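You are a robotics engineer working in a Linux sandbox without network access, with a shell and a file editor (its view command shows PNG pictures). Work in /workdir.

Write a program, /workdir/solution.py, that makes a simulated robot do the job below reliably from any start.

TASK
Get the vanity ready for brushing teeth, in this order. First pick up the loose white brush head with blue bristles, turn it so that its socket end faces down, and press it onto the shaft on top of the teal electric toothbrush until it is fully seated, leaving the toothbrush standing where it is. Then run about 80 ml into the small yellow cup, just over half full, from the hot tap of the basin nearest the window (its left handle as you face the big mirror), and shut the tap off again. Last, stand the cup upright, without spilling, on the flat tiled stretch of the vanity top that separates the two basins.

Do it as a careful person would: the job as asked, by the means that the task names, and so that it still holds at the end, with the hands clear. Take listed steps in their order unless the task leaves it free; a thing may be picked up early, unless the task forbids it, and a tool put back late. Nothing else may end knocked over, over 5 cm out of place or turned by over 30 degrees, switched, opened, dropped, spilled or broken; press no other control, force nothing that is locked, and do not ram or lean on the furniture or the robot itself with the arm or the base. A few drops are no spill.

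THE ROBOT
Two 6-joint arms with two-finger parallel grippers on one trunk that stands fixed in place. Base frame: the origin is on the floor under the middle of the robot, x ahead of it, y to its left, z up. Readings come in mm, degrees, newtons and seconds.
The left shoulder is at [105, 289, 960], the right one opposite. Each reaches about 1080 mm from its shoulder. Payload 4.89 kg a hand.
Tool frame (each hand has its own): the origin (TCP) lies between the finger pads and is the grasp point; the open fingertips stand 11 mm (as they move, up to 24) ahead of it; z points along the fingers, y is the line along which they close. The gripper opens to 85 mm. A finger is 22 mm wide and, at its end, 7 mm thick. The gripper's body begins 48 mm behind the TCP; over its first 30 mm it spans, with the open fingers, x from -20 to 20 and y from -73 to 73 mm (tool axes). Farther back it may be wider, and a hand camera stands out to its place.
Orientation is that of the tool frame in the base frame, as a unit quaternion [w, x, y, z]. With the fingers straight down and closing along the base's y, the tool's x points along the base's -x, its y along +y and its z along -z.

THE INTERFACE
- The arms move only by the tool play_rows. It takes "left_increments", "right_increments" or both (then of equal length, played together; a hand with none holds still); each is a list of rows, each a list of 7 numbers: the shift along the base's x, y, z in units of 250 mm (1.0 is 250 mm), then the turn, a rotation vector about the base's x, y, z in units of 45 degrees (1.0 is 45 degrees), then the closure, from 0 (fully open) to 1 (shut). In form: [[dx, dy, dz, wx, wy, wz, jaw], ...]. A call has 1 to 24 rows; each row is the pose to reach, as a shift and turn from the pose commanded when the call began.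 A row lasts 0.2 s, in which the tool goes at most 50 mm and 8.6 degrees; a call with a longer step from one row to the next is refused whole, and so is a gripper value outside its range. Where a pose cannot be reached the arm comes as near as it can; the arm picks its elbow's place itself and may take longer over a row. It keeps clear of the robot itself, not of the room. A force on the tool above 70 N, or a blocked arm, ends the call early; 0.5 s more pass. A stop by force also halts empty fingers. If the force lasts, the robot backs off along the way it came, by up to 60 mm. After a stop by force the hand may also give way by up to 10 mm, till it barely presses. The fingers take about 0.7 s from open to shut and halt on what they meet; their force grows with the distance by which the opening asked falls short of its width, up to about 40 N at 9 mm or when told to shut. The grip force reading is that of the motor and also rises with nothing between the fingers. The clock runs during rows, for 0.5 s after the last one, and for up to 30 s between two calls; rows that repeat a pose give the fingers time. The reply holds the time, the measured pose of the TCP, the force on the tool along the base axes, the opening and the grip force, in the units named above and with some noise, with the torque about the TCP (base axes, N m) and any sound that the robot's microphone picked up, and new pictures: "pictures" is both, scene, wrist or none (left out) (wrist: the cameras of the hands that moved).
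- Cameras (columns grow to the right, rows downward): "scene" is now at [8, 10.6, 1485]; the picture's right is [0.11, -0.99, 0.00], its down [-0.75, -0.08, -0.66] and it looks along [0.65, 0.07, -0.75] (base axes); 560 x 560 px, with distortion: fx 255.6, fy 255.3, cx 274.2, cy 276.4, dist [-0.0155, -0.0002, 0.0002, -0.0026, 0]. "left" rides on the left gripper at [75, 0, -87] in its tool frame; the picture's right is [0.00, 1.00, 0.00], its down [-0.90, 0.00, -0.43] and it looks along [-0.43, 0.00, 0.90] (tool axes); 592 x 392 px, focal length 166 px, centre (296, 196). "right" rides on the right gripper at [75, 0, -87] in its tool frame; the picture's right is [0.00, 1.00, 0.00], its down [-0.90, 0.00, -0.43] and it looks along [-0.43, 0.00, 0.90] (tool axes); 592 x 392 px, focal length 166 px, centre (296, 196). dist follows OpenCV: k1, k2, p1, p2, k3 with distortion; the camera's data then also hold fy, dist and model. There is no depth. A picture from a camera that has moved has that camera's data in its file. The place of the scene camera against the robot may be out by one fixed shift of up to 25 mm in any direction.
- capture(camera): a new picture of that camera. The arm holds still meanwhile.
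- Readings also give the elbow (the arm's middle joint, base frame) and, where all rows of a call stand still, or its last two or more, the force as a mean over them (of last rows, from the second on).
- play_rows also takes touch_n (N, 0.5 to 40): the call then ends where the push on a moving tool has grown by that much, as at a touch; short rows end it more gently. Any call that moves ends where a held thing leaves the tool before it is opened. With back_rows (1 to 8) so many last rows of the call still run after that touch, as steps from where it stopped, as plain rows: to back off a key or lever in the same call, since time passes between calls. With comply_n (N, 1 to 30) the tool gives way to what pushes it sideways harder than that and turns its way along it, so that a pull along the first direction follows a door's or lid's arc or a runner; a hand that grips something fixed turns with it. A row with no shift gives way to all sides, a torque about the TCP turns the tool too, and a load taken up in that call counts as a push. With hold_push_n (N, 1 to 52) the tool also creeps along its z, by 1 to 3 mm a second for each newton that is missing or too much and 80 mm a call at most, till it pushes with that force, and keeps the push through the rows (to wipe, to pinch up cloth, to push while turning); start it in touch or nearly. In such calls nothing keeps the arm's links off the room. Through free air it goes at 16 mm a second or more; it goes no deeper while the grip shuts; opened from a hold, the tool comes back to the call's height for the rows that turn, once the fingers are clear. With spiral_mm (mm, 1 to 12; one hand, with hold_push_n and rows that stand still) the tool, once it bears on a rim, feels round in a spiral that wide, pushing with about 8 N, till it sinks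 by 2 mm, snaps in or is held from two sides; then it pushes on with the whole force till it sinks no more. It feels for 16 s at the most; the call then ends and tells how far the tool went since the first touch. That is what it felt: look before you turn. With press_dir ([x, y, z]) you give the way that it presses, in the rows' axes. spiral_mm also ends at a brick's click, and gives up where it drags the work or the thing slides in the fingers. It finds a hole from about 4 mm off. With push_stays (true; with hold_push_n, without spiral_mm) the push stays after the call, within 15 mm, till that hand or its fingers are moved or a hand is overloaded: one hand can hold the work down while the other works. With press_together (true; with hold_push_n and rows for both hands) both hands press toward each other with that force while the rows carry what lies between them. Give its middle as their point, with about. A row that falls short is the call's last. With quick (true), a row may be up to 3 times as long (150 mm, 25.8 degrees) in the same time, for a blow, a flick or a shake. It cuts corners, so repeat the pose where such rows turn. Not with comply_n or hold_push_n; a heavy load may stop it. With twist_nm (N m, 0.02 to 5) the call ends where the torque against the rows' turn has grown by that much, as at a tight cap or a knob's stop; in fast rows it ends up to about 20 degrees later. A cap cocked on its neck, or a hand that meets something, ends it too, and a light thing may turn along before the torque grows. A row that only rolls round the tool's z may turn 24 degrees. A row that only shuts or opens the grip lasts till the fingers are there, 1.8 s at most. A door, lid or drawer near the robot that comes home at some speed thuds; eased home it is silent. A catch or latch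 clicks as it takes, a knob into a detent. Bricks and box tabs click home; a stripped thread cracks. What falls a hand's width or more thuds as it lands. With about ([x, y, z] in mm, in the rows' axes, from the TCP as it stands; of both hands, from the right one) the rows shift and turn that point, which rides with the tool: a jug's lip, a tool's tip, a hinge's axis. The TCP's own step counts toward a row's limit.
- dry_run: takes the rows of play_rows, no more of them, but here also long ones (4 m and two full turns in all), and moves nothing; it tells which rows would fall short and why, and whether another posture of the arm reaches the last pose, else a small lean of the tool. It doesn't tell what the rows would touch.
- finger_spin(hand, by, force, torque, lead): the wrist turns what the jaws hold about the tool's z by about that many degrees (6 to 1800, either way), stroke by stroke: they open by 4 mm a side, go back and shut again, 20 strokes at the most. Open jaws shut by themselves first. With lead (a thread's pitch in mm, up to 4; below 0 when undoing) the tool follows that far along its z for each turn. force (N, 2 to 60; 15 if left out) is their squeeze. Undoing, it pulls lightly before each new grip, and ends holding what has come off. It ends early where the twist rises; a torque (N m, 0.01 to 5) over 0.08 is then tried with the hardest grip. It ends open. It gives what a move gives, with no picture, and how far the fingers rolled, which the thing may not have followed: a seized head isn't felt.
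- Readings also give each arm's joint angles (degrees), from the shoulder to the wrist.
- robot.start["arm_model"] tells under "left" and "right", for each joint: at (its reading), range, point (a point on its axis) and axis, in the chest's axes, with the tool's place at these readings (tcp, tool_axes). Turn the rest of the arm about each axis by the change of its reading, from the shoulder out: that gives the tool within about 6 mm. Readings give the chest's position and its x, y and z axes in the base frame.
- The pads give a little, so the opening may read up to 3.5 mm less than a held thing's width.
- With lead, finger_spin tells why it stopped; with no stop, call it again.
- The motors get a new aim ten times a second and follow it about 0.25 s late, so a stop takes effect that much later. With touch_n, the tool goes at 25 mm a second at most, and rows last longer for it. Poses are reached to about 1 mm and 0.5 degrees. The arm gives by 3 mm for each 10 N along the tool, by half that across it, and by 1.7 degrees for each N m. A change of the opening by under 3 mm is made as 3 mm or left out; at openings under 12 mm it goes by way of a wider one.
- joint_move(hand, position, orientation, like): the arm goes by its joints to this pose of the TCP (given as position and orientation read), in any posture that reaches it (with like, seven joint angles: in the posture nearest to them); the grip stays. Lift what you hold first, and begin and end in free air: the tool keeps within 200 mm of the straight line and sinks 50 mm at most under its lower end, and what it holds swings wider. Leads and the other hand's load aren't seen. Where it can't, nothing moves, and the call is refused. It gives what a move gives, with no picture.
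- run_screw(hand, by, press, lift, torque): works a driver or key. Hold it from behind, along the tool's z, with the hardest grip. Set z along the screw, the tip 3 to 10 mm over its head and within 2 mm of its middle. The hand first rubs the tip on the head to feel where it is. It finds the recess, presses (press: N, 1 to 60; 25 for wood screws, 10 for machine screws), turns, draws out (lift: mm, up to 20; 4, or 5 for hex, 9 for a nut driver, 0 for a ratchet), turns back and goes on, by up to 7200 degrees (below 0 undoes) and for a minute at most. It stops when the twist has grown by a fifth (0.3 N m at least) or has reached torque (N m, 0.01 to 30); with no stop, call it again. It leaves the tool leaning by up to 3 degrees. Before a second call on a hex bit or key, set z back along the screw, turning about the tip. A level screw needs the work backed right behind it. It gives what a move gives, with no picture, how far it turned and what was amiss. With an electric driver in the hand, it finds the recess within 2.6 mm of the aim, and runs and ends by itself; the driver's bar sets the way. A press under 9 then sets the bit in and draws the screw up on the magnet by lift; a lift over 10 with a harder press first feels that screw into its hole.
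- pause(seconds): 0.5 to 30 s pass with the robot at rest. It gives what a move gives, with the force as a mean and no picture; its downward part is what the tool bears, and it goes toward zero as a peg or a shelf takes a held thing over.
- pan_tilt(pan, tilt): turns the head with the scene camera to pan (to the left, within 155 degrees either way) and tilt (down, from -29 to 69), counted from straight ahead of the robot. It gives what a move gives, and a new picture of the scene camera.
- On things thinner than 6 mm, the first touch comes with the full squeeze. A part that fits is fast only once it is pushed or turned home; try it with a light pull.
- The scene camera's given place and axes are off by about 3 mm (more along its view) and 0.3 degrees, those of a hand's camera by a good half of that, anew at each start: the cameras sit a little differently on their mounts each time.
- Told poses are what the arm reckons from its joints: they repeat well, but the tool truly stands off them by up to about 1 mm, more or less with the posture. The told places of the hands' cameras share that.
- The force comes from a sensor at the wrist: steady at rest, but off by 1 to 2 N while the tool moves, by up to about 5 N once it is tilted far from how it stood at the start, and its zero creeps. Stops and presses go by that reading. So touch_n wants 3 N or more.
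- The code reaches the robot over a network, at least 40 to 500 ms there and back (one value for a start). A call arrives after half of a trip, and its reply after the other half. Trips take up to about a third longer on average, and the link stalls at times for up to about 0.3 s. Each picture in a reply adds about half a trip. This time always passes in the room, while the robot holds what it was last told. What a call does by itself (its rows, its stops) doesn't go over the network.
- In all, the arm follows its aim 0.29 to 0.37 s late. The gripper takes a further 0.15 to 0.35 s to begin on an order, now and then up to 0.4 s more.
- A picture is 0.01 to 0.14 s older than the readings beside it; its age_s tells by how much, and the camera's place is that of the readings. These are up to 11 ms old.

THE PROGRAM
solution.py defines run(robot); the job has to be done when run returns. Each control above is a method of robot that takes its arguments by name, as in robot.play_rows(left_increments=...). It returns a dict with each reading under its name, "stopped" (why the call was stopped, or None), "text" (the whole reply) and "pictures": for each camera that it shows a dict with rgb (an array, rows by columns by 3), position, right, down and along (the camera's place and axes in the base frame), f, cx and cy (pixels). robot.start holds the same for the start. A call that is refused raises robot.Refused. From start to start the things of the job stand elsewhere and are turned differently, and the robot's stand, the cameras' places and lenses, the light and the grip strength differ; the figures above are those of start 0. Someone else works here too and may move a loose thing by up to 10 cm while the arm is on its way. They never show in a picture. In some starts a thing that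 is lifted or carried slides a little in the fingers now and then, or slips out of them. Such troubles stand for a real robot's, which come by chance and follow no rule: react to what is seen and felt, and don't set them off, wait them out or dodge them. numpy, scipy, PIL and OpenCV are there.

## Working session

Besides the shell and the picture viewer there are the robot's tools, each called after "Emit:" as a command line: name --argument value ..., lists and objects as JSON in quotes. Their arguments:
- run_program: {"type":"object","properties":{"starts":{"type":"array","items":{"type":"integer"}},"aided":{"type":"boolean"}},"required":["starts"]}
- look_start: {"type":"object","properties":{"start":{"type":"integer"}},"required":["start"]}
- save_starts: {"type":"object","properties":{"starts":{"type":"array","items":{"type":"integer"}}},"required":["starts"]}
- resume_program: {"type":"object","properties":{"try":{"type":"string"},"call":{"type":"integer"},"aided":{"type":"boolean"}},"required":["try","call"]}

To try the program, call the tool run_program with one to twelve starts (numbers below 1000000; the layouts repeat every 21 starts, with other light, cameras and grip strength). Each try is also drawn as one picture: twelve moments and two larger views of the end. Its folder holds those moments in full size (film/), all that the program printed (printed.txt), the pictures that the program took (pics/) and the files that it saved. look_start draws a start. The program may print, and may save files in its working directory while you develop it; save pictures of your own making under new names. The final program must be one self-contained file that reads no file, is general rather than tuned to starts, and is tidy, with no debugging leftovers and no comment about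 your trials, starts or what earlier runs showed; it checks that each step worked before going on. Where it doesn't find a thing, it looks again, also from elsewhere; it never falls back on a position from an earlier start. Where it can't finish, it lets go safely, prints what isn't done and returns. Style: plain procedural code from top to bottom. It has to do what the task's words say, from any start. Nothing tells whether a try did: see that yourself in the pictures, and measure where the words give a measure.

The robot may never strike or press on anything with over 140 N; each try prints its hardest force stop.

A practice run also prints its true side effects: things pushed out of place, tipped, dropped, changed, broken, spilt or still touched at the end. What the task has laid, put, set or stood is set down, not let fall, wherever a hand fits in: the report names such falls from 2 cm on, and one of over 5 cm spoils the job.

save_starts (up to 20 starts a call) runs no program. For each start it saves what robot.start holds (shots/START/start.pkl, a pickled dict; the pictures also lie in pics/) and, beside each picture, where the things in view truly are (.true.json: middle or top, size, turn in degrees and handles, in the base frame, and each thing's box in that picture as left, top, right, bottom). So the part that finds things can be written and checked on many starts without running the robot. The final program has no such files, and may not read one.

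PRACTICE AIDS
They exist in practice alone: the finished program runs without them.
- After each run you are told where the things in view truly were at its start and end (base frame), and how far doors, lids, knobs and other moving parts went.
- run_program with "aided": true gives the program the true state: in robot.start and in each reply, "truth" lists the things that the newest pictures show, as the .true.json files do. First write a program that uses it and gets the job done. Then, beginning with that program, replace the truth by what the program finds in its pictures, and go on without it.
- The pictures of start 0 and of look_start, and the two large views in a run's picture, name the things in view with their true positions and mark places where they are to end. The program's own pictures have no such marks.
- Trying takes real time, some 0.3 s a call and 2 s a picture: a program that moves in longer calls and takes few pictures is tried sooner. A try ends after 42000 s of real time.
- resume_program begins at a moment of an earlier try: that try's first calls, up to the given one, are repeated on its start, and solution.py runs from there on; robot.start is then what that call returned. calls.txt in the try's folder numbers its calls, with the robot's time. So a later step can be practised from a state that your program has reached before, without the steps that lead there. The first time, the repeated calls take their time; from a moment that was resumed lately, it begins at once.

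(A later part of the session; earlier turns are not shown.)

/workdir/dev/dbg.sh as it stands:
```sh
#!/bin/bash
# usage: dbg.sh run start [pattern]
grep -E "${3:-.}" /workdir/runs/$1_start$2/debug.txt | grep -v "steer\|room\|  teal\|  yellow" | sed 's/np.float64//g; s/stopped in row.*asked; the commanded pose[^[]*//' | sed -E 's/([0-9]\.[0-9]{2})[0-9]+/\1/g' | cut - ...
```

Emit:
run_program --starts '[21,3,4,5,10,6,7,12,13,15,16,17]'

```text
start 21: the program ran to its end; ended at 270 s after 158 calls; force stops 0; side effects: none; picture: runs/019_start21/film.png
truly, at the start (base frame, mm): electric toothbrush middle [688.0, 89.0, 996.0], turned 119.0 degrees; rinse cup middle [775.0, 161.0, 948.0], turned 59.0 degrees; vanity top top [720.0, -60.0, 913.0], turned 0.0 degrees; grey cleaning cloth middle [529.0, 337.0, 926.0], its own corners [[425.0, 253.0, 867.0], [670.0, 289.0, 933.0], [667.0, 368.0, 895.0], [413.0, 414.0, 874.0]], 36% lying open; orange cleaning cloth middle [627.0, -101.0, 945.0], its own corners [[594.0, -234.0, 916.0], [742.0, -111.0, 916.0], [684.0, -11.0, 916.0], [494.0, -50.0, 916.0]], 57% lying open; worn toothbrush head middle [615.0, 187.0, 920.0], turned 90.0 degrees; dish soap bottle lid middle [694.0, -312.0, 1107.0], turned to -0.0 degrees (shut 0.0, open 150.0)
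truly, at the end (base frame, mm): electric toothbrush middle [688.0, 89.0, 996.0], turned 119.0 degrees; rinse cup middle [863.0, 140.0, 948.0], turned 89.0 degrees; vanity top top [720.0, -60.0, 913.0], turned 0.0 degrees; worn toothbrush head middle [687.0, 87.0, 1098.0], turned -36.0 degrees; electric toothbrush start button middle [702.0, 97.0, 1013.0], slid to -0.0 (shut 0.0, open 2.0); dish soap bottle lid middle [694.0, -312.0, 1107.0], turned to -0.0 degrees (shut 0.0, open 150.0); orange cleaning cloth middle [627.0, -101.0, 945.0], its own corners [[594.0, -234.0, 916.0], [742.0, -111.0, 916.0], [684.0, -11.0, 916.0], [494.0, -50.0, 916.0]], 57% lying open; grey cleaning cloth middle [529.0, 337.0, 926.0], its own corners [[425.0, 253.0, 867.0], [670.0, 289.0, 933.0], [667.0, 368.0, 895.0], [413.0, 414.0, 874.0]], 36% lying open; dish soap bottle middle [695.0, -312.0, 1008.0], turned -62.0 degrees
truly, parts that move: dish soap bottle lid turns from 0 (shut) to 150 (open) degrees: -0 at the start, -0 to -0 on the way, -0 at the end; window side cold tap turns from 0 (shut) to 80 (open) degrees: 0 at the start, 0 to 0 on the way, 0 at the end; window side hot tap turns from 0 (shut) to 80 (open) degrees: 0 at the start, 0 to 8.9 on the way, 0 at the end; electric toothbrush start button slides from 0 (shut) to 2 (open) mm: -0 at the start, -0 to -0 on the way, -0 at the end; window side drain stopper slides from 0 (shut) to 8 (open) mm: 0 at the start, 0 to 0 on the way, 0 at the end; window side top vanity drawer slides from 0 (shut) to 350 (open) mm: 0 at the start, 0 to 0 on the way, 0 at the end; window side drain lift rod slides from 0 (shut) to 24 (open) mm: -0 at the start, -0 to -0 on the way, -0 at the end
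The cup holds about 77 ml.
Done.

start 3: the program ran to its end; ended at 83 s after 54 calls; force stops 0; side effects: none; picture: runs/019_start3/film.png
truly, at the start (base frame, mm): electric toothbrush middle [487.0, 211.0, 996.0], turned 137.0 degrees; rinse cup middle [715.0, 83.0, 948.0], turned -10.0 degrees; vanity top top [720.0, -60.0, 913.0], turned 0.0 degrees; orange cleaning cloth middle [627.0, -101.0, 945.0], its own corners [[594.0, -234.0, 916.0], [742.0, -111.0, 916.0], [684.0, -11.0, 916.0], [494.0, -50.0, 916.0]], 57% lying open; grey cleaning cloth middle [529.0, 337.0, 926.0], its own corners [[425.0, 253.0, 867.0], [670.0, 289.0, 933.0], [667.0, 368.0, 895.0], [413.0, 414.0, 874.0]], 36% lying open; worn toothbrush head middle [615.0, 187.0, 920.0], turned 90.0 degrees
truly, at the end (base frame, mm): electric toothbrush middle [486.0, 211.0, 996.0], turned 138.0 degrees; rinse cup middle [715.0, 83.0, 948.0], turned -10.0 degrees; worn toothbrush head middle [485.0, 208.0, 1098.0], turned -38.0 degrees; electric toothbrush start button middle [497.0, 222.0, 1013.0], slid to -0.0 (shut 0.0, open 2.0); grey cleaning cloth middle [529.0, 337.0, 926.0], its own corners [[425.0, 253.0, 867.0], [670.0, 289.0, 933.0], [667.0, 368.0, 895.0], [413.0, 414.0, 874.0]], 36% lying open; dish soap bottle lid middle [733.0, -312.0, 1107.0], turned to -0.0 degrees (shut 0.0, open 150.0)
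truly, parts that move: dish soap bottle lid turns from 0 (shut) to 150 (open) degrees: -0 at the start, -0 to -0 on the way, -0 at the end; window side cold tap turns from 0 (shut) to 80 (open) degrees: 0 at the start, 0 to 0 on the way, 0 at the end; window side hot tap turns from 0 (shut) to 80 (open) degrees: 0 at the start, 0 to 0 on the way, 0 at the end; electric toothbrush start button slides from 0 (shut) to 2 (open) mm: -0 at the start, -0 to -0 on the way, -0 at the end; window side drain stopper slides from 0 (shut) to 8 (open) mm: 0 at the start, 0 to 0 on the way, 0 at the end; window side top vanity drawer slides from 0 (shut) to 350 (open) mm: 0 at the start, 0 to 0 on the way, 0 at the end
Stopped: the left arm did not get where it should
Not done: filling the cup, standing the cup between the basins

start 4: the program ran to its end; ended at 398 s after 361 calls; force stops 0; side effects: power toothbrush/cap is still touched; picture: runs/019_start4/film.png
truly, at the start (base frame, mm): electric toothbrush middle [700.0, 89.0, 996.0], turned 64.0 degrees; rinse cup middle [716.0, 189.0, 948.0], turned -4.0 degrees; vanity top top [720.0, -10.0, 913.0], turned 0.0 degrees; grey cleaning cloth middle [529.0, 387.0, 926.0], its own corners [[425.0, 303.0, 867.0], [670.0, 339.0, 933.0], [667.0, 418.0, 895.0], [413.0, 464.0, 874.0]], 36% lying open; dish soap bottle lid middle [702.0, -262.0, 1107.0], turned to -0.0 degrees (shut 0.0, open 150.0); dish soap bottle middle [703.0, -262.0, 1008.0], turned -62.0 degrees; measuring tub lid middle [524.0, -888.0, 1118.0], turned -60.0 degrees; worn toothbrush head middle [615.0, 237.0, 920.0], turned 90.0 degrees
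truly, at the end (base frame, mm): electric toothbrush middle [704.0, 87.0, 996.0], turned 64.0 degrees; rinse cup middle [716.0, 189.0, 948.0], turned -4.0 degrees; worn toothbrush head middle [702.0, 84.0, 1114.0], turned -24.0 degrees; orange cleaning cloth middle [627.0, -51.0, 945.0], its own corners [[594.0, -184.0, 916.0], [742.0, -61.0, 916.0], [684.0, 39.0, 916.0], [494.0, 0.0, 916.0]], 57% lying open; dish soap bottle lid middle [702.0, -262.0, 1107.0], turned to -0.0 degrees (shut 0.0, open 150.0); dish soap bottle middle [703.0, -262.0, 1008.0], turned -62.0 degrees; grey cleaning cloth middle [529.0, 387.0, 926.0], its own corners [[425.0, 303.0, 867.0], [670.0, 339.0, 933.0], [667.0, 418.0, 895.0], [413.0, 464.0, 874.0]], 36% lying open
truly, parts that move: dish soap bottle lid turns from 0 (shut) to 150 (open) degrees: -0 at the start, -0 to -0 on the way, -0 at the end; window side cold tap turns from 0 (shut) to 80 (open) degrees: 0 at the start, 0 to 0 on the way, 0 at the end; window side drain stopper slides from 0 (shut) to 8 (open) mm: 0 at the start, 0 to 0 on the way, 0 at the end; window side top vanity drawer slides from 0 (shut) to 350 (open) mm: 0 at the start, 0 to 0 on the way, 0 at the end
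Trying again: the socket did not find the shaft
Trying again: the socket did not find the shaft
Trying again: the socket did not find the shaft
Trying again: the socket did not find the shaft
Stopped: the socket did not find the shaft
Not done: fitting the brush head, filling the cup, standing the cup between the basins

start 5: the program ran to its end; ended at 224 s after 138 calls; force stops 0; side effects: none; picture: runs/019_start5/film.png
truly, at the start (base frame, mm): electric toothbrush middle [705.0, 148.0, 996.0], turned -37.0 degrees; rinse cup middle [795.0, 55.0, 948.0], turned 163.0 degrees; vanity top top [720.0, -60.0, 913.0], turned 0.0 degrees; grey cleaning cloth middle [529.0, 337.0, 926.0], its own corners [[425.0, 253.0, 867.0], [670.0, 289.0, 933.0], [667.0, 368.0, 895.0], [413.0, 414.0, 874.0]], 36% lying open; orange cleaning cloth middle [627.0, -101.0, 945.0], its own corners [[594.0, -234.0, 916.0], [742.0, -111.0, 916.0], [684.0, -11.0, 916.0], [494.0, -50.0, 916.0]], 57% lying open; window side safety outlet test button middle [700.0, 891.0, 1129.0], slid to -0.0 (shut 0.0, open 2.0); window side safety outlet reset button middle [700.0, 891.0, 1113.0], slid to -0.0 (shut 0.0, open 2.0); window side drain stopper middle [685.0, 515.0, 801.0], slid to 0.0 (shut 0.0, open 8.0); window side cold tap middle [888.0, 424.0, 959.0], turned to 0.0 degrees (shut 0.0, open 80.0)
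truly, at the end (base frame, mm): electric toothbrush middle [704.0, 148.0, 996.0], turned -37.0 degrees; rinse cup middle [860.0, 136.0, 948.0], turned -179.0 degrees; vanity top top [720.0, -60.0, 913.0], turned 0.0 degrees; worn toothbrush head middle [703.0, 146.0, 1098.0], turned -24.0 degrees; orange cleaning cloth middle [627.0, -101.0, 945.0], its own corners [[594.0, -234.0, 916.0], [742.0, -111.0, 916.0], [684.0, -11.0, 916.0], [494.0, -50.0, 916.0]], 57% lying open; grey cleaning cloth middle [529.0, 337.0, 926.0], its own corners [[425.0, 253.0, 867.0], [670.0, 289.0, 933.0], [667.0, 368.0, 895.0], [413.0, 414.0, 874.0]], 36% lying open
truly, parts that move: window side safety outlet test button slides from 0 (shut) to 2 (open) mm: -0 at the start, -0 to -0 on the way, -0 at the end; window side safety outlet reset button slides from 0 (shut) to 2 (open) mm: -0 at the start, -0 to -0 on the way, -0 at the end; window side drain stopper slides from 0 (shut) to 8 (open) mm: 0 at the start, 0 to 0 on the way, 0 at the end; window side cold tap turns from 0 (shut) to 80 (open) degrees: 0 at the start, 0 to 0 on the way, 0 at the end; window side hot tap turns from 0 (shut) to 80 (open) degrees: 0 at the start, 0 to 9.8 on the way, 0 at the end; dish soap bottle lid turns from 0 (shut) to 150 (open) degrees: -0 at the start, -0 to -0 on the way, -0 at the end; electric toothbrush start button slides from 0 (shut) to 2 (open) mm: -0 at the start, -0 to -0 on the way, -0 at the end; window side top vanity drawer slides from 0 (shut) to 350 (open) mm: 0 at the start, 0 to 0 on the way, 0 at the end
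The cup holds about 79 ml.
Done.

start 10: the program ran to its end; ended at 255 s after 133 calls; force stops 0; side effects: none; picture: runs/019_start10/film.png
truly, at the start (base frame, mm): electric toothbrush middle [795.0, -83.0, 996.0], turned -115.0 degrees; rinse cup middle [725.0, 119.0, 948.0], turned 66.0 degrees; grey cleaning cloth middle [529.0, 337.0, 926.0], its own corners [[425.0, 253.0, 867.0], [670.0, 289.0, 933.0], [667.0, 368.0, 895.0], [413.0, 414.0, 874.0]], 36% lying open; measuring tub lid middle [524.0, -938.0, 1118.0], turned -60.0 degrees
truly, at the end (base frame, mm): electric toothbrush middle [795.0, -82.0, 996.0], turned -114.0 degrees; rinse cup middle [865.0, 138.0, 948.0], turned 65.0 degrees; vanity top top [720.0, -60.0, 913.0], turned 0.0 degrees; worn toothbrush head middle [793.0, -84.0, 1098.0], turned -53.0 degrees; electric toothbrush start button middle [781.0, -76.0, 1013.0], slid to -0.0 (shut 0.0, open 2.0); orange cleaning cloth middle [627.0, -101.0, 945.0], its own corners [[594.0, -234.0, 916.0], [742.0, -111.0, 916.0], [684.0, -11.0, 916.0], [494.0, -50.0, 916.0]], 57% lying open; grey cleaning cloth middle [529.0, 337.0, 926.0], its own corners [[425.0, 253.0, 867.0], [670.0, 289.0, 933.0], [667.0, 368.0, 895.0], [413.0, 414.0, 874.0]], 36% lying open
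truly, parts that move: window side cold tap turns from 0 (shut) to 80 (open) degrees: 0 at the start, 0 to 0 on the way, 0 at the end; window side hot tap turns from 0 (shut) to 80 (open) degrees: 0 at the start, 0 to 8.5 on the way, 0 at the end; electric toothbrush start button slides from 0 (shut) to 2 (open) mm: -0 at the start, -0 to -0 on the way, -0 at the end; window side drain stopper slides from 0 (shut) to 8 (open) mm: 0 at the start, 0 to 0 on the way, 0 at the end; window side top vanity drawer slides from 0 (shut) to 350 (open) mm: 0 at the start, 0 to 0 on the way, 0 at the end; dish soap bottle lid turns from 0 (shut) to 150 (open) degrees: -0 at the start, -0 to -0 on the way, -0 at the end; window side drain lift rod slides from 0 (shut) to 24 (open) mm: -0 at the start, -0 to -0 on the way, -0 at the end
The cup holds about 81 ml.
Done.

start 6: the program ran to its end; ended at 286 s after 185 calls; force stops 0; side effects: cup tipped; picture: runs/019_start6/film.png
truly, at the start (base frame, mm): electric toothbrush middle [539.0, 87.0, 996.0], turned 76.0 degrees; rinse cup middle [867.0, 164.0, 948.0], turned 39.0 degrees; vanity top top [720.0, -10.0, 913.0], turned 0.0 degrees; orange cleaning cloth middle [627.0, -51.0, 945.0], its own corners [[594.0, -184.0, 916.0], [742.0, -61.0, 916.0], [684.0, 39.0, 916.0], [494.0, 0.0, 916.0]], 57% lying open; grey cleaning cloth middle [529.0, 387.0, 926.0], its own corners [[425.0, 303.0, 867.0], [670.0, 339.0, 933.0], [667.0, 418.0, 895.0], [413.0, 464.0, 874.0]], 36% lying open; worn toothbrush head middle [615.0, 237.0, 920.0], turned 90.0 degrees
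truly, at the end (base frame, mm): electric toothbrush middle [539.0, 86.0, 996.0], turned 76.0 degrees; rinse cup middle [947.0, 221.0, 940.0], turned 98.0 degrees; vanity top top [720.0, -10.0, 913.0], turned 0.0 degrees; worn toothbrush head middle [538.0, 84.0, 1098.0], turned -32.0 degrees; orange cleaning cloth middle [627.0, -51.0, 945.0], its own corners [[594.0, -184.0, 916.0], [742.0, -61.0, 916.0], [684.0, 39.0, 916.0], [494.0, 0.0, 916.0]], 57% lying open; dish soap bottle lid middle [730.0, -262.0, 1107.0], turned to -0.0 degrees (shut 0.0, open 150.0); window side cold tap middle [888.0, 474.0, 959.0], turned to 0.0 degrees (shut 0.0, open 80.0); grey cleaning cloth middle [529.0, 387.0, 926.0], its own corners [[425.0, 303.0, 867.0], [670.0, 339.0, 933.0], [667.0, 418.0, 895.0], [413.0, 464.0, 874.0]], 36% lying open
truly, parts that move: dish soap bottle lid turns from 0 (shut) to 150 (open) degrees: -0 at the start, -0 to -0 on the way, -0 at the end; window side cold tap turns from 0 (shut) to 80 (open) degrees: 0 at the start, 0 to 0 on the way, 0 at the end; window side drain stopper slides from 0 (shut) to 8 (open) mm: 0 at the start, 0 to 0 on the way, 0 at the end; electric toothbrush start button slides from 0 (shut) to 2 (open) mm: -0 at the start, -0 to -0 on the way, -0 at the end; window side top vanity drawer slides from 0 (shut) to 350 (open) mm: 0 at the start, 0 to 0 on the way, 0 at the end; window side drain lift rod slides from 0 (shut) to 24 (open) mm: -0 at the start, -0 to -0 on the way, -0 at the end; window side hot tap turns from 0 (shut) to 80 (open) degrees: 0 at the start, 0 to 10.6 on the way, 10.6 at the end
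Trying again: stopped in row 10 (left hand): the held thing left the tool; the commanded pose is now the measured one
Trying again: stopped in row 6 (left hand): the held thing left the tool; the commanded pose is now the measured one
Trying again: the cup does not stay in one place
Trying again: the cup does not stay in one place
Stopped: the cup does not stay in one place
Not done: filling the cup, standing the cup between the basins

start 7: the program ran to its end; ended at 77 s after 46 calls; force stops 0; side effects: none; picture: runs/019_start7/film.png
truly, at the start (base frame, mm): electric toothbrush middle [599.0, 82.0, 996.0], turned 15.0 degrees; rinse cup middle [736.0, 228.0, 948.0], turned 93.0 degrees; orange cleaning cloth middle [627.0, -101.0, 945.0], its own corners [[594.0, -234.0, 916.0], [742.0, -111.0, 916.0], [684.0, -11.0, 916.0], [494.0, -50.0, 916.0]], 57% lying open; grey cleaning cloth middle [529.0, 337.0, 926.0], its own corners [[425.0, 253.0, 867.0], [670.0, 289.0, 933.0], [667.0, 368.0, 895.0], [413.0, 414.0, 874.0]], 36% lying open; worn toothbrush head middle [615.0, 187.0, 920.0], turned 90.0 degrees
truly, at the end (base frame, mm): electric toothbrush middle [599.0, 82.0, 996.0], turned 15.0 degrees; rinse cup middle [736.0, 228.0, 948.0], turned 93.0 degrees; vanity top top [720.0, -60.0, 913.0], turned 0.0 degrees; orange cleaning cloth middle [627.0, -101.0, 945.0], its own corners [[594.0, -234.0, 916.0], [742.0, -111.0, 916.0], [684.0, -11.0, 916.0], [494.0, -50.0, 916.0]], 57% lying open; worn toothbrush head middle [715.0, 175.0, 920.0], turned -132.0 degrees; window side cold tap middle [888.0, 424.0, 959.0], turned to 0.0 degrees (shut 0.0, open 80.0); grey cleaning cloth middle [529.0, 337.0, 926.0], its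 own corners [[425.0, 253.0, 867.0], [670.0, 289.0, 933.0], [667.0, 368.0, 895.0], [413.0, 414.0, 874.0]], 36% lying open
truly, parts that move: window side cold tap turns from 0 (shut) to 80 (open) degrees: 0 at the start, 0 to 0 on the way, 0 at the end; window side hot tap turns from 0 (shut) to 80 (open) degrees: 0 at the start, 0 to 0 on the way, 0 at the end; window side drain stopper slides from 0 (shut) to 8 (open) mm: 0 at the start, 0 to 0 on the way, 0 at the end; window side top vanity drawer slides from 0 (shut) to 350 (open) mm: 0 at the start, 0 to 0 on the way, 0 at the end; dish soap bottle lid turns from 0 (shut) to 150 (open) degrees: -0 at the start, -0 to -0 on the way, -0 at the end
Trying again: stopped in row 15 (left hand): the held thing left the tool; the commanded pose is now the measured one
Trying again: there is no room for the arm
Trying again: there is no room for the arm
Trying again: there is no room for the arm
Stopped: there is no room for the arm
Not done: fitting the brush head, filling the cup, standing the cup between the basins

start 12: the program ran to its end; ended at 76 s after 58 calls; force stops 0; side effects: power toothbrush/cap is still touched; picture: runs/019_start12/film.png
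truly, at the start (base frame, mm): electric toothbrush middle [550.0, 135.0, 996.0], turned -66.0 degrees; rinse cup middle [838.0, 160.0, 948.0], turned 115.0 degrees; vanity top top [720.0, 40.0, 913.0], turned 0.0 degrees; orange cleaning cloth middle [627.0, -1.0, 945.0], its own corners [[594.0, -134.0, 916.0], [742.0, -11.0, 916.0], [684.0, 89.0, 916.0], [494.0, 50.0, 916.0]], 57% lying open; grey cleaning cloth middle [529.0, 437.0, 926.0], its own corners [[425.0, 353.0, 867.0], [670.0, 389.0, 933.0], [667.0, 468.0, 895.0], [413.0, 514.0, 874.0]], 36% lying open
truly, at the end (base frame, mm): electric toothbrush middle [550.0, 135.0, 996.0], turned -66.0 degrees; rinse cup middle [838.0, 160.0, 948.0], turned 115.0 degrees; vanity top top [720.0, 40.0, 913.0], turned 0.0 degrees; worn toothbrush head middle [502.0, 118.0, 1187.0], turned -28.0 degrees; electric toothbrush start button middle [535.0, 129.0, 1013.0], slid to -0.0 (shut 0.0, open 2.0); orange cleaning cloth middle [627.0, -1.0, 945.0], its own corners [[594.0, -134.0, 916.0], [742.0, -11.0, 916.0], [684.0, 89.0, 916.0], [494.0, 50.0, 916.0]], 57% lying open; grey cleaning cloth middle [529.0, 437.0, 926.0], its own corners [[425.0, 353.0, 867.0], [670.0, 389.0, 933.0], [667.0, 468.0, 895.0], [413.0, 514.0, 874.0]], 36% lying open
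truly, parts that move: window side cold tap turns from 0 (shut) to 80 (open) degrees: 0 at the start, 0 to 0 on the way, 0 at the end; window side drain stopper slides from 0 (shut) to 8 (open) mm: 0 at the start, 0 to 0 on the way, 0 at the end; electric toothbrush start button slides from 0 (shut) to 2 (open) mm: -0 at the start, -0 to -0 on the way, -0 at the end; window side top vanity drawer slides from 0 (shut) to 350 (open) mm: 0 at the start, 0 to 0 on the way, 0 at the end
Trying again: the head does not show before the toothbrush
Trying again: there is no room for the arm
Trying again: there is no room for the arm
Trying again: there is no room for the arm
Stopped: there is no room for the arm
Not done: fitting the brush head, filling the cup, standing the cup between the basins

start 13: the program ran to its end; ended at 384 s after 254 calls; force stops 0; side effects: cup tipped; picture: runs/019_start13/film.png
truly, at the start (base frame, mm): electric toothbrush middle [569.0, 87.0, 996.0], turned -109.0 degrees; rinse cup middle [797.0, 99.0, 948.0], turned 0.0 degrees; vanity top top [670.0, -60.0, 913.0], turned 0.0 degrees; orange cleaning cloth middle [577.0, -101.0, 945.0], its own corners [[544.0, -234.0, 916.0], [692.0, -111.0, 916.0], [634.0, -11.0, 916.0], [444.0, -50.0, 916.0]], 57% lying open; grey cleaning cloth middle [479.0, 337.0, 926.0], its own corners [[375.0, 253.0, 867.0], [620.0, 289.0, 933.0], [617.0, 368.0, 895.0], [363.0, 414.0, 874.0]], 36% lying open; worn toothbrush head middle [565.0, 187.0, 920.0], turned 90.0 degrees
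truly, at the end (base frame, mm): electric toothbrush middle [569.0, 87.0, 996.0], turned -109.0 degrees; rinse cup middle [859.0, 54.0, 940.0], turned 40.0 degrees; vanity top top [670.0, -60.0, 913.0], turned 0.0 degrees; worn toothbrush head middle [568.0, 85.0, 1098.0], turned -36.0 degrees; orange cleaning cloth middle [577.0, -101.0, 945.0], its own corners [[544.0, -234.0, 916.0], [692.0, -111.0, 916.0], [634.0, -11.0, 916.0], [444.0, -50.0, 916.0]], 57% lying open; dish soap bottle lid middle [755.0, -312.0, 1107.0], turned to -0.0 degrees (shut 0.0, open 150.0); window side cold tap middle [838.0, 424.0, 959.0], turned to 0.0 degrees (shut 0.0, open 80.0); grey cleaning cloth middle [479.0, 337.0, 926.0], its own corners [[375.0, 253.0, 867.0], [620.0, 289.0, 933.0], [617.0, 368.0, 895.0], [363.0, 414.0, 874.0]], 36% lying open
truly, parts that move: dish soap bottle lid turns from 0 (shut) to 150 (open) degrees: -0 at the start, -0 to -0 on the way, -0 at the end; window side cold tap turns from 0 (shut) to 80 (open) degrees: 0 at the start, 0 to 0 on the way, 0 at the end; window side hot tap turns from 0 (shut) to 80 (open) degrees: 0 at the start, 0 to 9.8 on the way, 9.8 at the end; electric toothbrush start button slides from 0 (shut) to 2 (open) mm: -0 at the start, -0 to -0 on the way, -0 at the end; window side drain stopper slides from 0 (shut) to 8 (open) mm: 0 at the start, 0 to 0 on the way, 0 at the end; window side top vanity drawer slides from 0 (shut) to 350 (open) mm: 0 at the start, 0 to 0 on the way, 0 at the end; window side drain lift rod slides from 0 (shut) to 24 (open) mm: -0 at the start, -0 to -0 on the way, -0 at the end
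Trying again: stopped in row 5 (left hand): the held thing left the tool; the commanded pose is now the measured one
Trying again: the cup does not stay in one place
Trying again: the cup does not stay in one place
Trying again: the cup does not stay in one place
Stopped: the cup does not stay in one place
Not done: filling the cup, standing the cup between the basins

start 15: the program ran to its end; ended at 79 s after 46 calls; force stops 0; side effects: none; picture: runs/019_start15/film.png
truly, at the start (base frame, mm): electric toothbrush middle [762.0, -50.0, 996.0], turned 96.0 degrees; rinse cup middle [826.0, 122.0, 948.0], turned -119.0 degrees; vanity top top [720.0, -60.0, 913.0], turned 0.0 degrees; grey cleaning cloth middle [529.0, 337.0, 926.0], its own corners [[425.0, 253.0, 867.0], [670.0, 289.0, 933.0], [667.0, 368.0, 895.0], [413.0, 414.0, 874.0]], 36% lying open; measuring tub lid middle [524.0, -938.0, 1118.0], turned -60.0 degrees
truly, at the end (base frame, mm): electric toothbrush middle [762.0, -50.0, 996.0], turned 96.0 degrees; rinse cup middle [826.0, 122.0, 948.0], turned -119.0 degrees; vanity top top [720.0, -60.0, 913.0], turned 0.0 degrees; orange cleaning cloth middle [627.0, -101.0, 945.0], its own corners [[594.0, -234.0, 916.0], [742.0, -111.0, 916.0], [684.0, -11.0, 916.0], [494.0, -50.0, 916.0]], 57% lying open; dish soap bottle lid middle [845.0, -312.0, 1107.0], turned to -0.0 degrees (shut 0.0, open 150.0); worn toothbrush head middle [769.0, 149.0, 920.0], turned -96.0 degrees; dish soap bottle middle [846.0, -312.0, 1008.0], turned -62.0 degrees; window side cold tap middle [888.0, 424.0, 959.0], turned to 0.0 degrees (shut 0.0, open 80.0); grey cleaning cloth middle [529.0, 337.0, 926.0], its own corners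 [[425.0, 253.0, 867.0], [670.0, 289.0, 933.0], [667.0, 368.0, 895.0], [413.0, 414.0, 874.0]], 36% lying open
truly, parts that move: window side cold tap turns from 0 (shut) to 80 (open) degrees: 0 at the start, 0 to 0 on the way, 0 at the end; window side hot tap turns from 0 (shut) to 80 (open) degrees: 0 at the start, 0 to 0 on the way, 0 at the end; window side drain stopper slides from 0 (shut) to 8 (open) mm: 0 at the start, 0 to 0 on the way, 0 at the end; window side top vanity drawer slides from 0 (shut) to 350 (open) mm: 0 at the start, 0 to 0 on the way, 0 at the end; dish soap bottle lid turns from 0 (shut) to 150 (open) degrees: -0 at the start, -0 to -0 on the way, -0 at the end
Trying again: stopped in row 11 (left hand): the held thing left the tool; the commanded pose is now the measured one
Trying again: there is no room for the arm
Trying again: there is no room for the arm
Trying again: there is no room for the arm
Stopped: there is no room for the arm
Not done: fitting the brush head, filling the cup, standing the cup between the basins

start 16: the program ran to its end; ended at 273 s after 154 calls; force stops 0; side effects: none; picture: runs/019_start16/film.png
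truly, at the start (base frame, mm): electric toothbrush middle [632.0, 23.0, 996.0], turned -68.0 degrees; rinse cup middle [830.0, 58.0, 948.0], turned 12.0 degrees; grey cleaning cloth middle [529.0, 337.0, 926.0], its own corners [[425.0, 253.0, 867.0], [670.0, 289.0, 933.0], [667.0, 368.0, 895.0], [413.0, 414.0, 874.0]], 36% lying open; orange cleaning cloth middle [627.0, -101.0, 945.0], its own corners [[594.0, -234.0, 916.0], [742.0, -111.0, 916.0], [684.0, -11.0, 916.0], [494.0, -50.0, 916.0]], 57% lying open
truly, at the end (base frame, mm): electric toothbrush middle [632.0, 24.0, 996.0], turned -68.0 degrees; rinse cup middle [868.0, 136.0, 948.0], turned 27.0 degrees; vanity top top [720.0, -60.0, 913.0], turned 0.0 degrees; worn toothbrush head middle [630.0, 22.0, 1098.0], turned -39.0 degrees; orange cleaning cloth middle [627.0, -101.0, 945.0], its own corners [[594.0, -234.0, 916.0], [742.0, -111.0, 916.0], [684.0, -11.0, 916.0], [494.0, -50.0, 916.0]], 57% lying open; grey cleaning cloth middle [529.0, 337.0, 926.0], its own corners [[425.0, 253.0, 867.0], [670.0, 289.0, 933.0], [667.0, 368.0, 895.0], [413.0, 414.0, 874.0]], 36% lying open
truly, parts that move: window side cold tap turns from 0 (shut) to 80 (open) degrees: 0 at the start, 0 to 0 on the way, 0 at the end; window side hot tap turns from 0 (shut) to 80 (open) degrees: 0 at the start, 0 to 10.9 on the way, 0.6 at the end; window side drain stopper slides from 0 (shut) to 8 (open) mm: 0 at the start, 0 to 0 on the way, 0 at the end; electric toothbrush start button slides from 0 (shut) to 2 (open) mm: -0 at the start, -0 to -0 on the way, -0 at the end; window side top vanity drawer slides from 0 (shut) to 350 (open) mm: 0 at the start, 0 to 0 on the way, 0 at the end; dish soap bottle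 lid turns from 0 (shut) to 150 (open) degrees: -0 at the start, -0 to -0 on the way, -0 at the end; window side drain lift rod slides from 0 (shut) to 24 (open) mm: -0 at the start, -0 to -0 on the way, -0 at the end
The cup holds about 81 ml.
Done.

start 17: the program ran to its end; ended at 553 s after 376 calls; force stops 0; side effects: power toothbrush/cap is still touched; picture: runs/019_start17/film.png
truly, at the start (base frame, mm): electric toothbrush middle [779.0, -21.0, 996.0], turned 49.0 degrees; rinse cup middle [862.0, 227.0, 948.0], turned -32.0 degrees; vanity top top [720.0, -60.0, 913.0], turned 0.0 degrees; grey cleaning cloth middle [529.0, 337.0, 926.0], its own corners [[425.0, 253.0, 867.0], [670.0, 289.0, 933.0], [667.0, 368.0, 895.0], [413.0, 414.0, 874.0]], 36% lying open
truly, at the end (base frame, mm): electric toothbrush middle [781.0, -22.0, 996.0], turned 50.0 degrees; rinse cup middle [862.0, 227.0, 948.0], turned -32.0 degrees; vanity top top [720.0, -60.0, 913.0], turned 0.0 degrees; worn toothbrush head middle [778.0, -27.0, 1114.0], turned -24.0 degrees; orange cleaning cloth middle [627.0, -101.0, 945.0], its own corners [[594.0, -234.0, 916.0], [742.0, -111.0, 916.0], [684.0, -11.0, 916.0], [494.0, -50.0, 916.0]], 57% lying open; dish soap bottle lid middle [851.0, -312.0, 1107.0], turned to -0.0 degrees (shut 0.0, open 150.0); dish soap bottle middle [852.0, -312.0, 1008.0], turned -62.0 degrees
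truly, parts that move: window side cold tap turns from 0 (shut) to 80 (open) degrees: 0 at the start, 0 to 0 on the way, 0 at the end; window side hot tap turns from 0 (shut) to 80 (open) degrees: 0 at the start, 0 to 0 on the way, 0 at the end; dish soap bottle lid turns from 0 (shut) to 150 (open) degrees: -0 at the start, -0 to -0 on the way, -0 at the end; window side drain stopper slides from 0 (shut) to 8 (open) mm: 0 at the start, 0 to 0 on the way, 0 at the end; window side top vanity drawer slides from 0 (shut) to 350 (open) mm: 0 at the start, 0 to 0 on the way, 0 at the end
Trying again: the socket did not find the shaft
Trying again: the socket did not find the shaft
Trying again: the socket did not find the shaft
Trying again: the socket did not find the shaft
Stopped: the socket did not find the shaft
Not done: fitting the brush head, filling the cup, standing the cup between the basins
```

```bash
cd /workdir; for s in 4 17; do echo "== $s"; dev/dbg.sh 019 $s "sight|holder|poke|depth|edges|grip" | head -30; done; echo == 12;  dev/dbg.sh 019 12 | sed -n '/grip/,$p' | head -24; echo == 3; tail -5 runs/019_start3/debug.txt; tail -4 runs/019_start3/calls.txt
```

```text
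== 4
29.5    grip head 14.0 25.6
40.4    brush edges [1.4 0.5] 0.15 0
40.4    head edges [array([-0. , -1.3])] [18  0]
40.4    sight 0.93 ((-1.34), (-0.94), (2.95))
41.5    brush edges [ 0.6 -0.3] 0.14 0
41.5    head edges [array([ 0. , -0.9]), array([-0. , -0.8])] [0 0]
41.5    sight 0.1 ((-0.85), (-0.14), (0.26))
44.7    brush edges [7.8 6.8] 0.06 7
44.7    holder 7.29 [705.5  94.  913. ] [37.7 -0.  28.6] 75
54.4    poke [0. 0. 0.] [ 0.1  0.4 -1.6] 2.9 [1.3, -0.1, 4.2]
58.2    poke [ 0.7 -1.1  0. ] [ 1.3 -1.   2.5] 2.6 [1.7, -0.4, 3.4]
66.8    poke [-0.7  1.1  0. ] [-0.6  1.  -1.8] 2.6 [1.9, 0.0, 3.0]
78.8    poke [1.1 0.7 0. ] [0.7 1.4 2.1] 2.2 [2.0, -0.7, 3.0]
82.2    poke [-1.1 -0.7  0. ] [-1.1 -1.   2.3] 2.0 [2.3, -0.5, 3.1]
87.8    poke [ 1.3 -0.2  0. ] [1.3 0.  2.4] 2.0 [1.8, 0.1, 3.8]
99.4    poke [-1.3  0.2  0. ] [-2.  -0.2  2.4] 2.2 [1.8, 0.1, 3.3]
105.4    poke [0.2 1.3 0. ] [ 0.5  1.  -2.3] 2.6 [2.5, 0.2, 3.5]
112.8    poke [-0.2 -1.3  0. ] [-0.8 -1.3  2.5] 2.6 [2.5, 0.0, 3.7]
118.7    brush edges [0.6 0.2] 1.48 0
118.7    head edges [array([0. , 0.4]), array([0. , 0.8])] [0 0]
118.7    sight 0.27 ((0.60), (1.61), (0.13))
122.1    brush edges [13.6 12.8] 0.1 0
122.1    holder 13.25 [709.5  98.7 913. ] [37.5 -0.  29.2] 75
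127.4    poke [0. 0. 0.] [ 0.1  0.2 -2.1] 2.7 [1.4, -0.6, 2.6]
136.1    poke [ 0.9 -0.9  0. ] [ 0.6 -0.3 -1.6] 2.2 [1.7, -0.7, 3.2]
140.8    poke [-0.9  0.9  0. ] [-1.3  0.5  2.6] 1.9 [1.9, -0.9, 3.4]
152.5    poke [0.9 0.9 0. ] [1.  1.4 2.4] 1.9 [1.8, -0.4, 2.6]
156.8    poke [-0.9 -0.9  0. ] [-1.2 -0.8  2.6] 2.2 [1.8, -1.2, 3.4]
162.7    poke [1.3 0.  0. ] [ 1.   0.5 -2.1] 2.0 [1.8, -1.3, 3.5]
167.4    poke [-1.3 -0.   0. ] [-1.4  0.1  2.7] 1.8 [2.0, -0.9, 3.6]
== 17
36.9    grip head 13.9 24.5
50.1    brush edges [1.  0.3] 0.16 0
50.1    head edges [array([0. , 1.5]), array([0. , 1.9])] [0 0]
50.1    sight 0.6 ((1.68), (1.31), (1.46))
54.4    brush edges [5.2 4.6] 0.1 0
54.4    holder 4.96 [784.9 -20.4 913. ] [38.4 -0.  32.8] 75
70.8    poke [0. 0. 0.] [-0.4 -0.4  2.3] -1.1 [-2.9, -3.8, -0.7]
87.0    poke [ 0.9 -0.9  0. ] [ 1.4 -1.3  2.5] -1.4 [-3.0, -3.7, -1.1]
98.5    poke [-0.9  0.9  0. ] [-0.8  1.3 -2.2] -1.4 [-3.1, -3.9, -1.1]
112.5    poke [0.9 0.9 0. ] [0.5 1.4 2.3] -1.6 [-2.5, -3.9, -0.5]
118.5    poke [-0.9 -0.9  0. ] [-1.5 -0.9  2.3] -1.6 [-2.6, -3.8, -1.3]
123.0    poke [1.3 0.  0. ] [0.8 0.4 2.3] -1.9 [-3.2, -3.9, -0.7]
128.1    poke [-1.3 -0.   0. ] [-1.4  0.1 -1.9] -1.9 [-2.6, -4.0, -1.5]
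134.4    poke [-0.   1.3  0. ] [0.2 1.  2.3] -1.9 [-2.7, -3.7, -0.8]
139.2    poke [ 0.  -1.3  0. ] [-0.2 -0.7  2.2] -1.7 [-2.7, -3.7, -1.0]
146.9    brush edges [ 0.7 -0.5] 2.04 0
146.9    head edges [array([0. , 0.1]), array([-0.,  1.])] [0 0]
146.9    sight 0.08 ((0.52), (-0.31), (-0.01))
151.4    brush edges [5.3 4.6] 0.11 0
151.4    holder 4.97 [784.2 -20.7 913. ] [38.3 -0.  33.4] 75
159.9    poke [0. 0. 0.] [-0.6  0.5 -2.1] -1.8 [-2.8, -3.8, -0.8]
164.8    poke [ 0.9 -0.9  0. ] [ 0.4 -0.7  2.3] -1.9 [-2.8, -3.9, -0.8]
172.5    poke [-0.9  0.9  0. ] [-1.   1.  -1.8] -1.8 [-3.3, -3.9, -1.1]
178.6    poke [0.9 0.9 0. ] [0.7 1.3 2.4] -1.7 [-2.9, -3.9, -1.0]
188.9    poke [-0.9 -0.9  0. ] [-1.4 -0.5 -2.4] -1.9 [-3.3, -3.7, -1.7]
194.4    poke [1.3 0.  0. ] [ 0.7 -0.2 -1.9] -3.3 [-3.1, -3.9, -2.6]
201.8    poke [-1.3 -0.   0. ] [-1.6  0.2  2.2] -1.9 [-2.9, -3.7, -1.1]
210.7    poke [-0.   1.3  0. ] [-0.   1.3 -2.2] -1.8 [-2.8, -3.7, -0.8]
227.1    poke [ 0.  -1.3  0. ] [ 0.  -1.5  2.5] -1.5 [-3.0, -3.4, -1.1]
234.4    brush edges [ 0.4 -0.6] 1.98 0
== 12
41.6    grip head 14.1 26.5
54.1    brush edges [ 0.7 -0.2] 3.38 0
54.1    head edges [array([ 0.2, -1.3]), array([-0. ,  2.5])] [0 0]
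54.1    sight 0.3 ((-1.29), (10.93), (-1.75))
55.5    brush edges [ 0.8 -0.5] 2.59 0
55.5    head edges [array([ 0.1, -1.7]), array([-0.1,  3.1])] [0 0]
55.5    sight 0.1 ((-1.66), (7.79), (0.58))
56.9    brush edges [ 0.6 -0.6] 2.41 0
56.9    head edges [array([ 0.1, -2. ]), array([-0.2,  3.7])] [0 2]
56.9    sight -0.0 ((-2.02), (5.29), (0.75))
58.1    brush edges [ 0.4 -0.5] 1.91 0
58.1    head edges [] [ 6 10]
58.1    sight -0.06 None
59.3    brush edges [ 0.6 -0.4] 2.04 0
59.3    head edges [array([-0. , 11.7])] [4 0]
59.3    sight 0.1 ((11.72), (-2.34), None)
60.6    brush edges [ 0.5 -0.6] 0.16 0
60.6    head edges [array([-0. ,  9.8])] [ 0 14]
60.6    sight -0.05 ((9.75), (-1.88), None)
61.8    brush edges [ 0.6 -0.5] 0.08 0
61.8    head edges [array([-0. ,  0.2])] [ 0 18]
61.8    sight 0.05 ((0.21), (-2.23), None)
63.0    brush edges [ 0.6 -0.5] 0.21 0
63.0    head edges [array([-0., -0.])] [ 0 18]
== 3
71.9    push 1111.8 [5.1, 2.6, 22.6] []
77.4    teal [486.8 209.9] 0.9
77.4    yellow [711.9  82.3] 0.96
77.4    room 20
80.8    room 20
51 77.4 s play_rows
52 77.4 s capture
53 80.8 s play_rows
54 82.5 s play_rows
```

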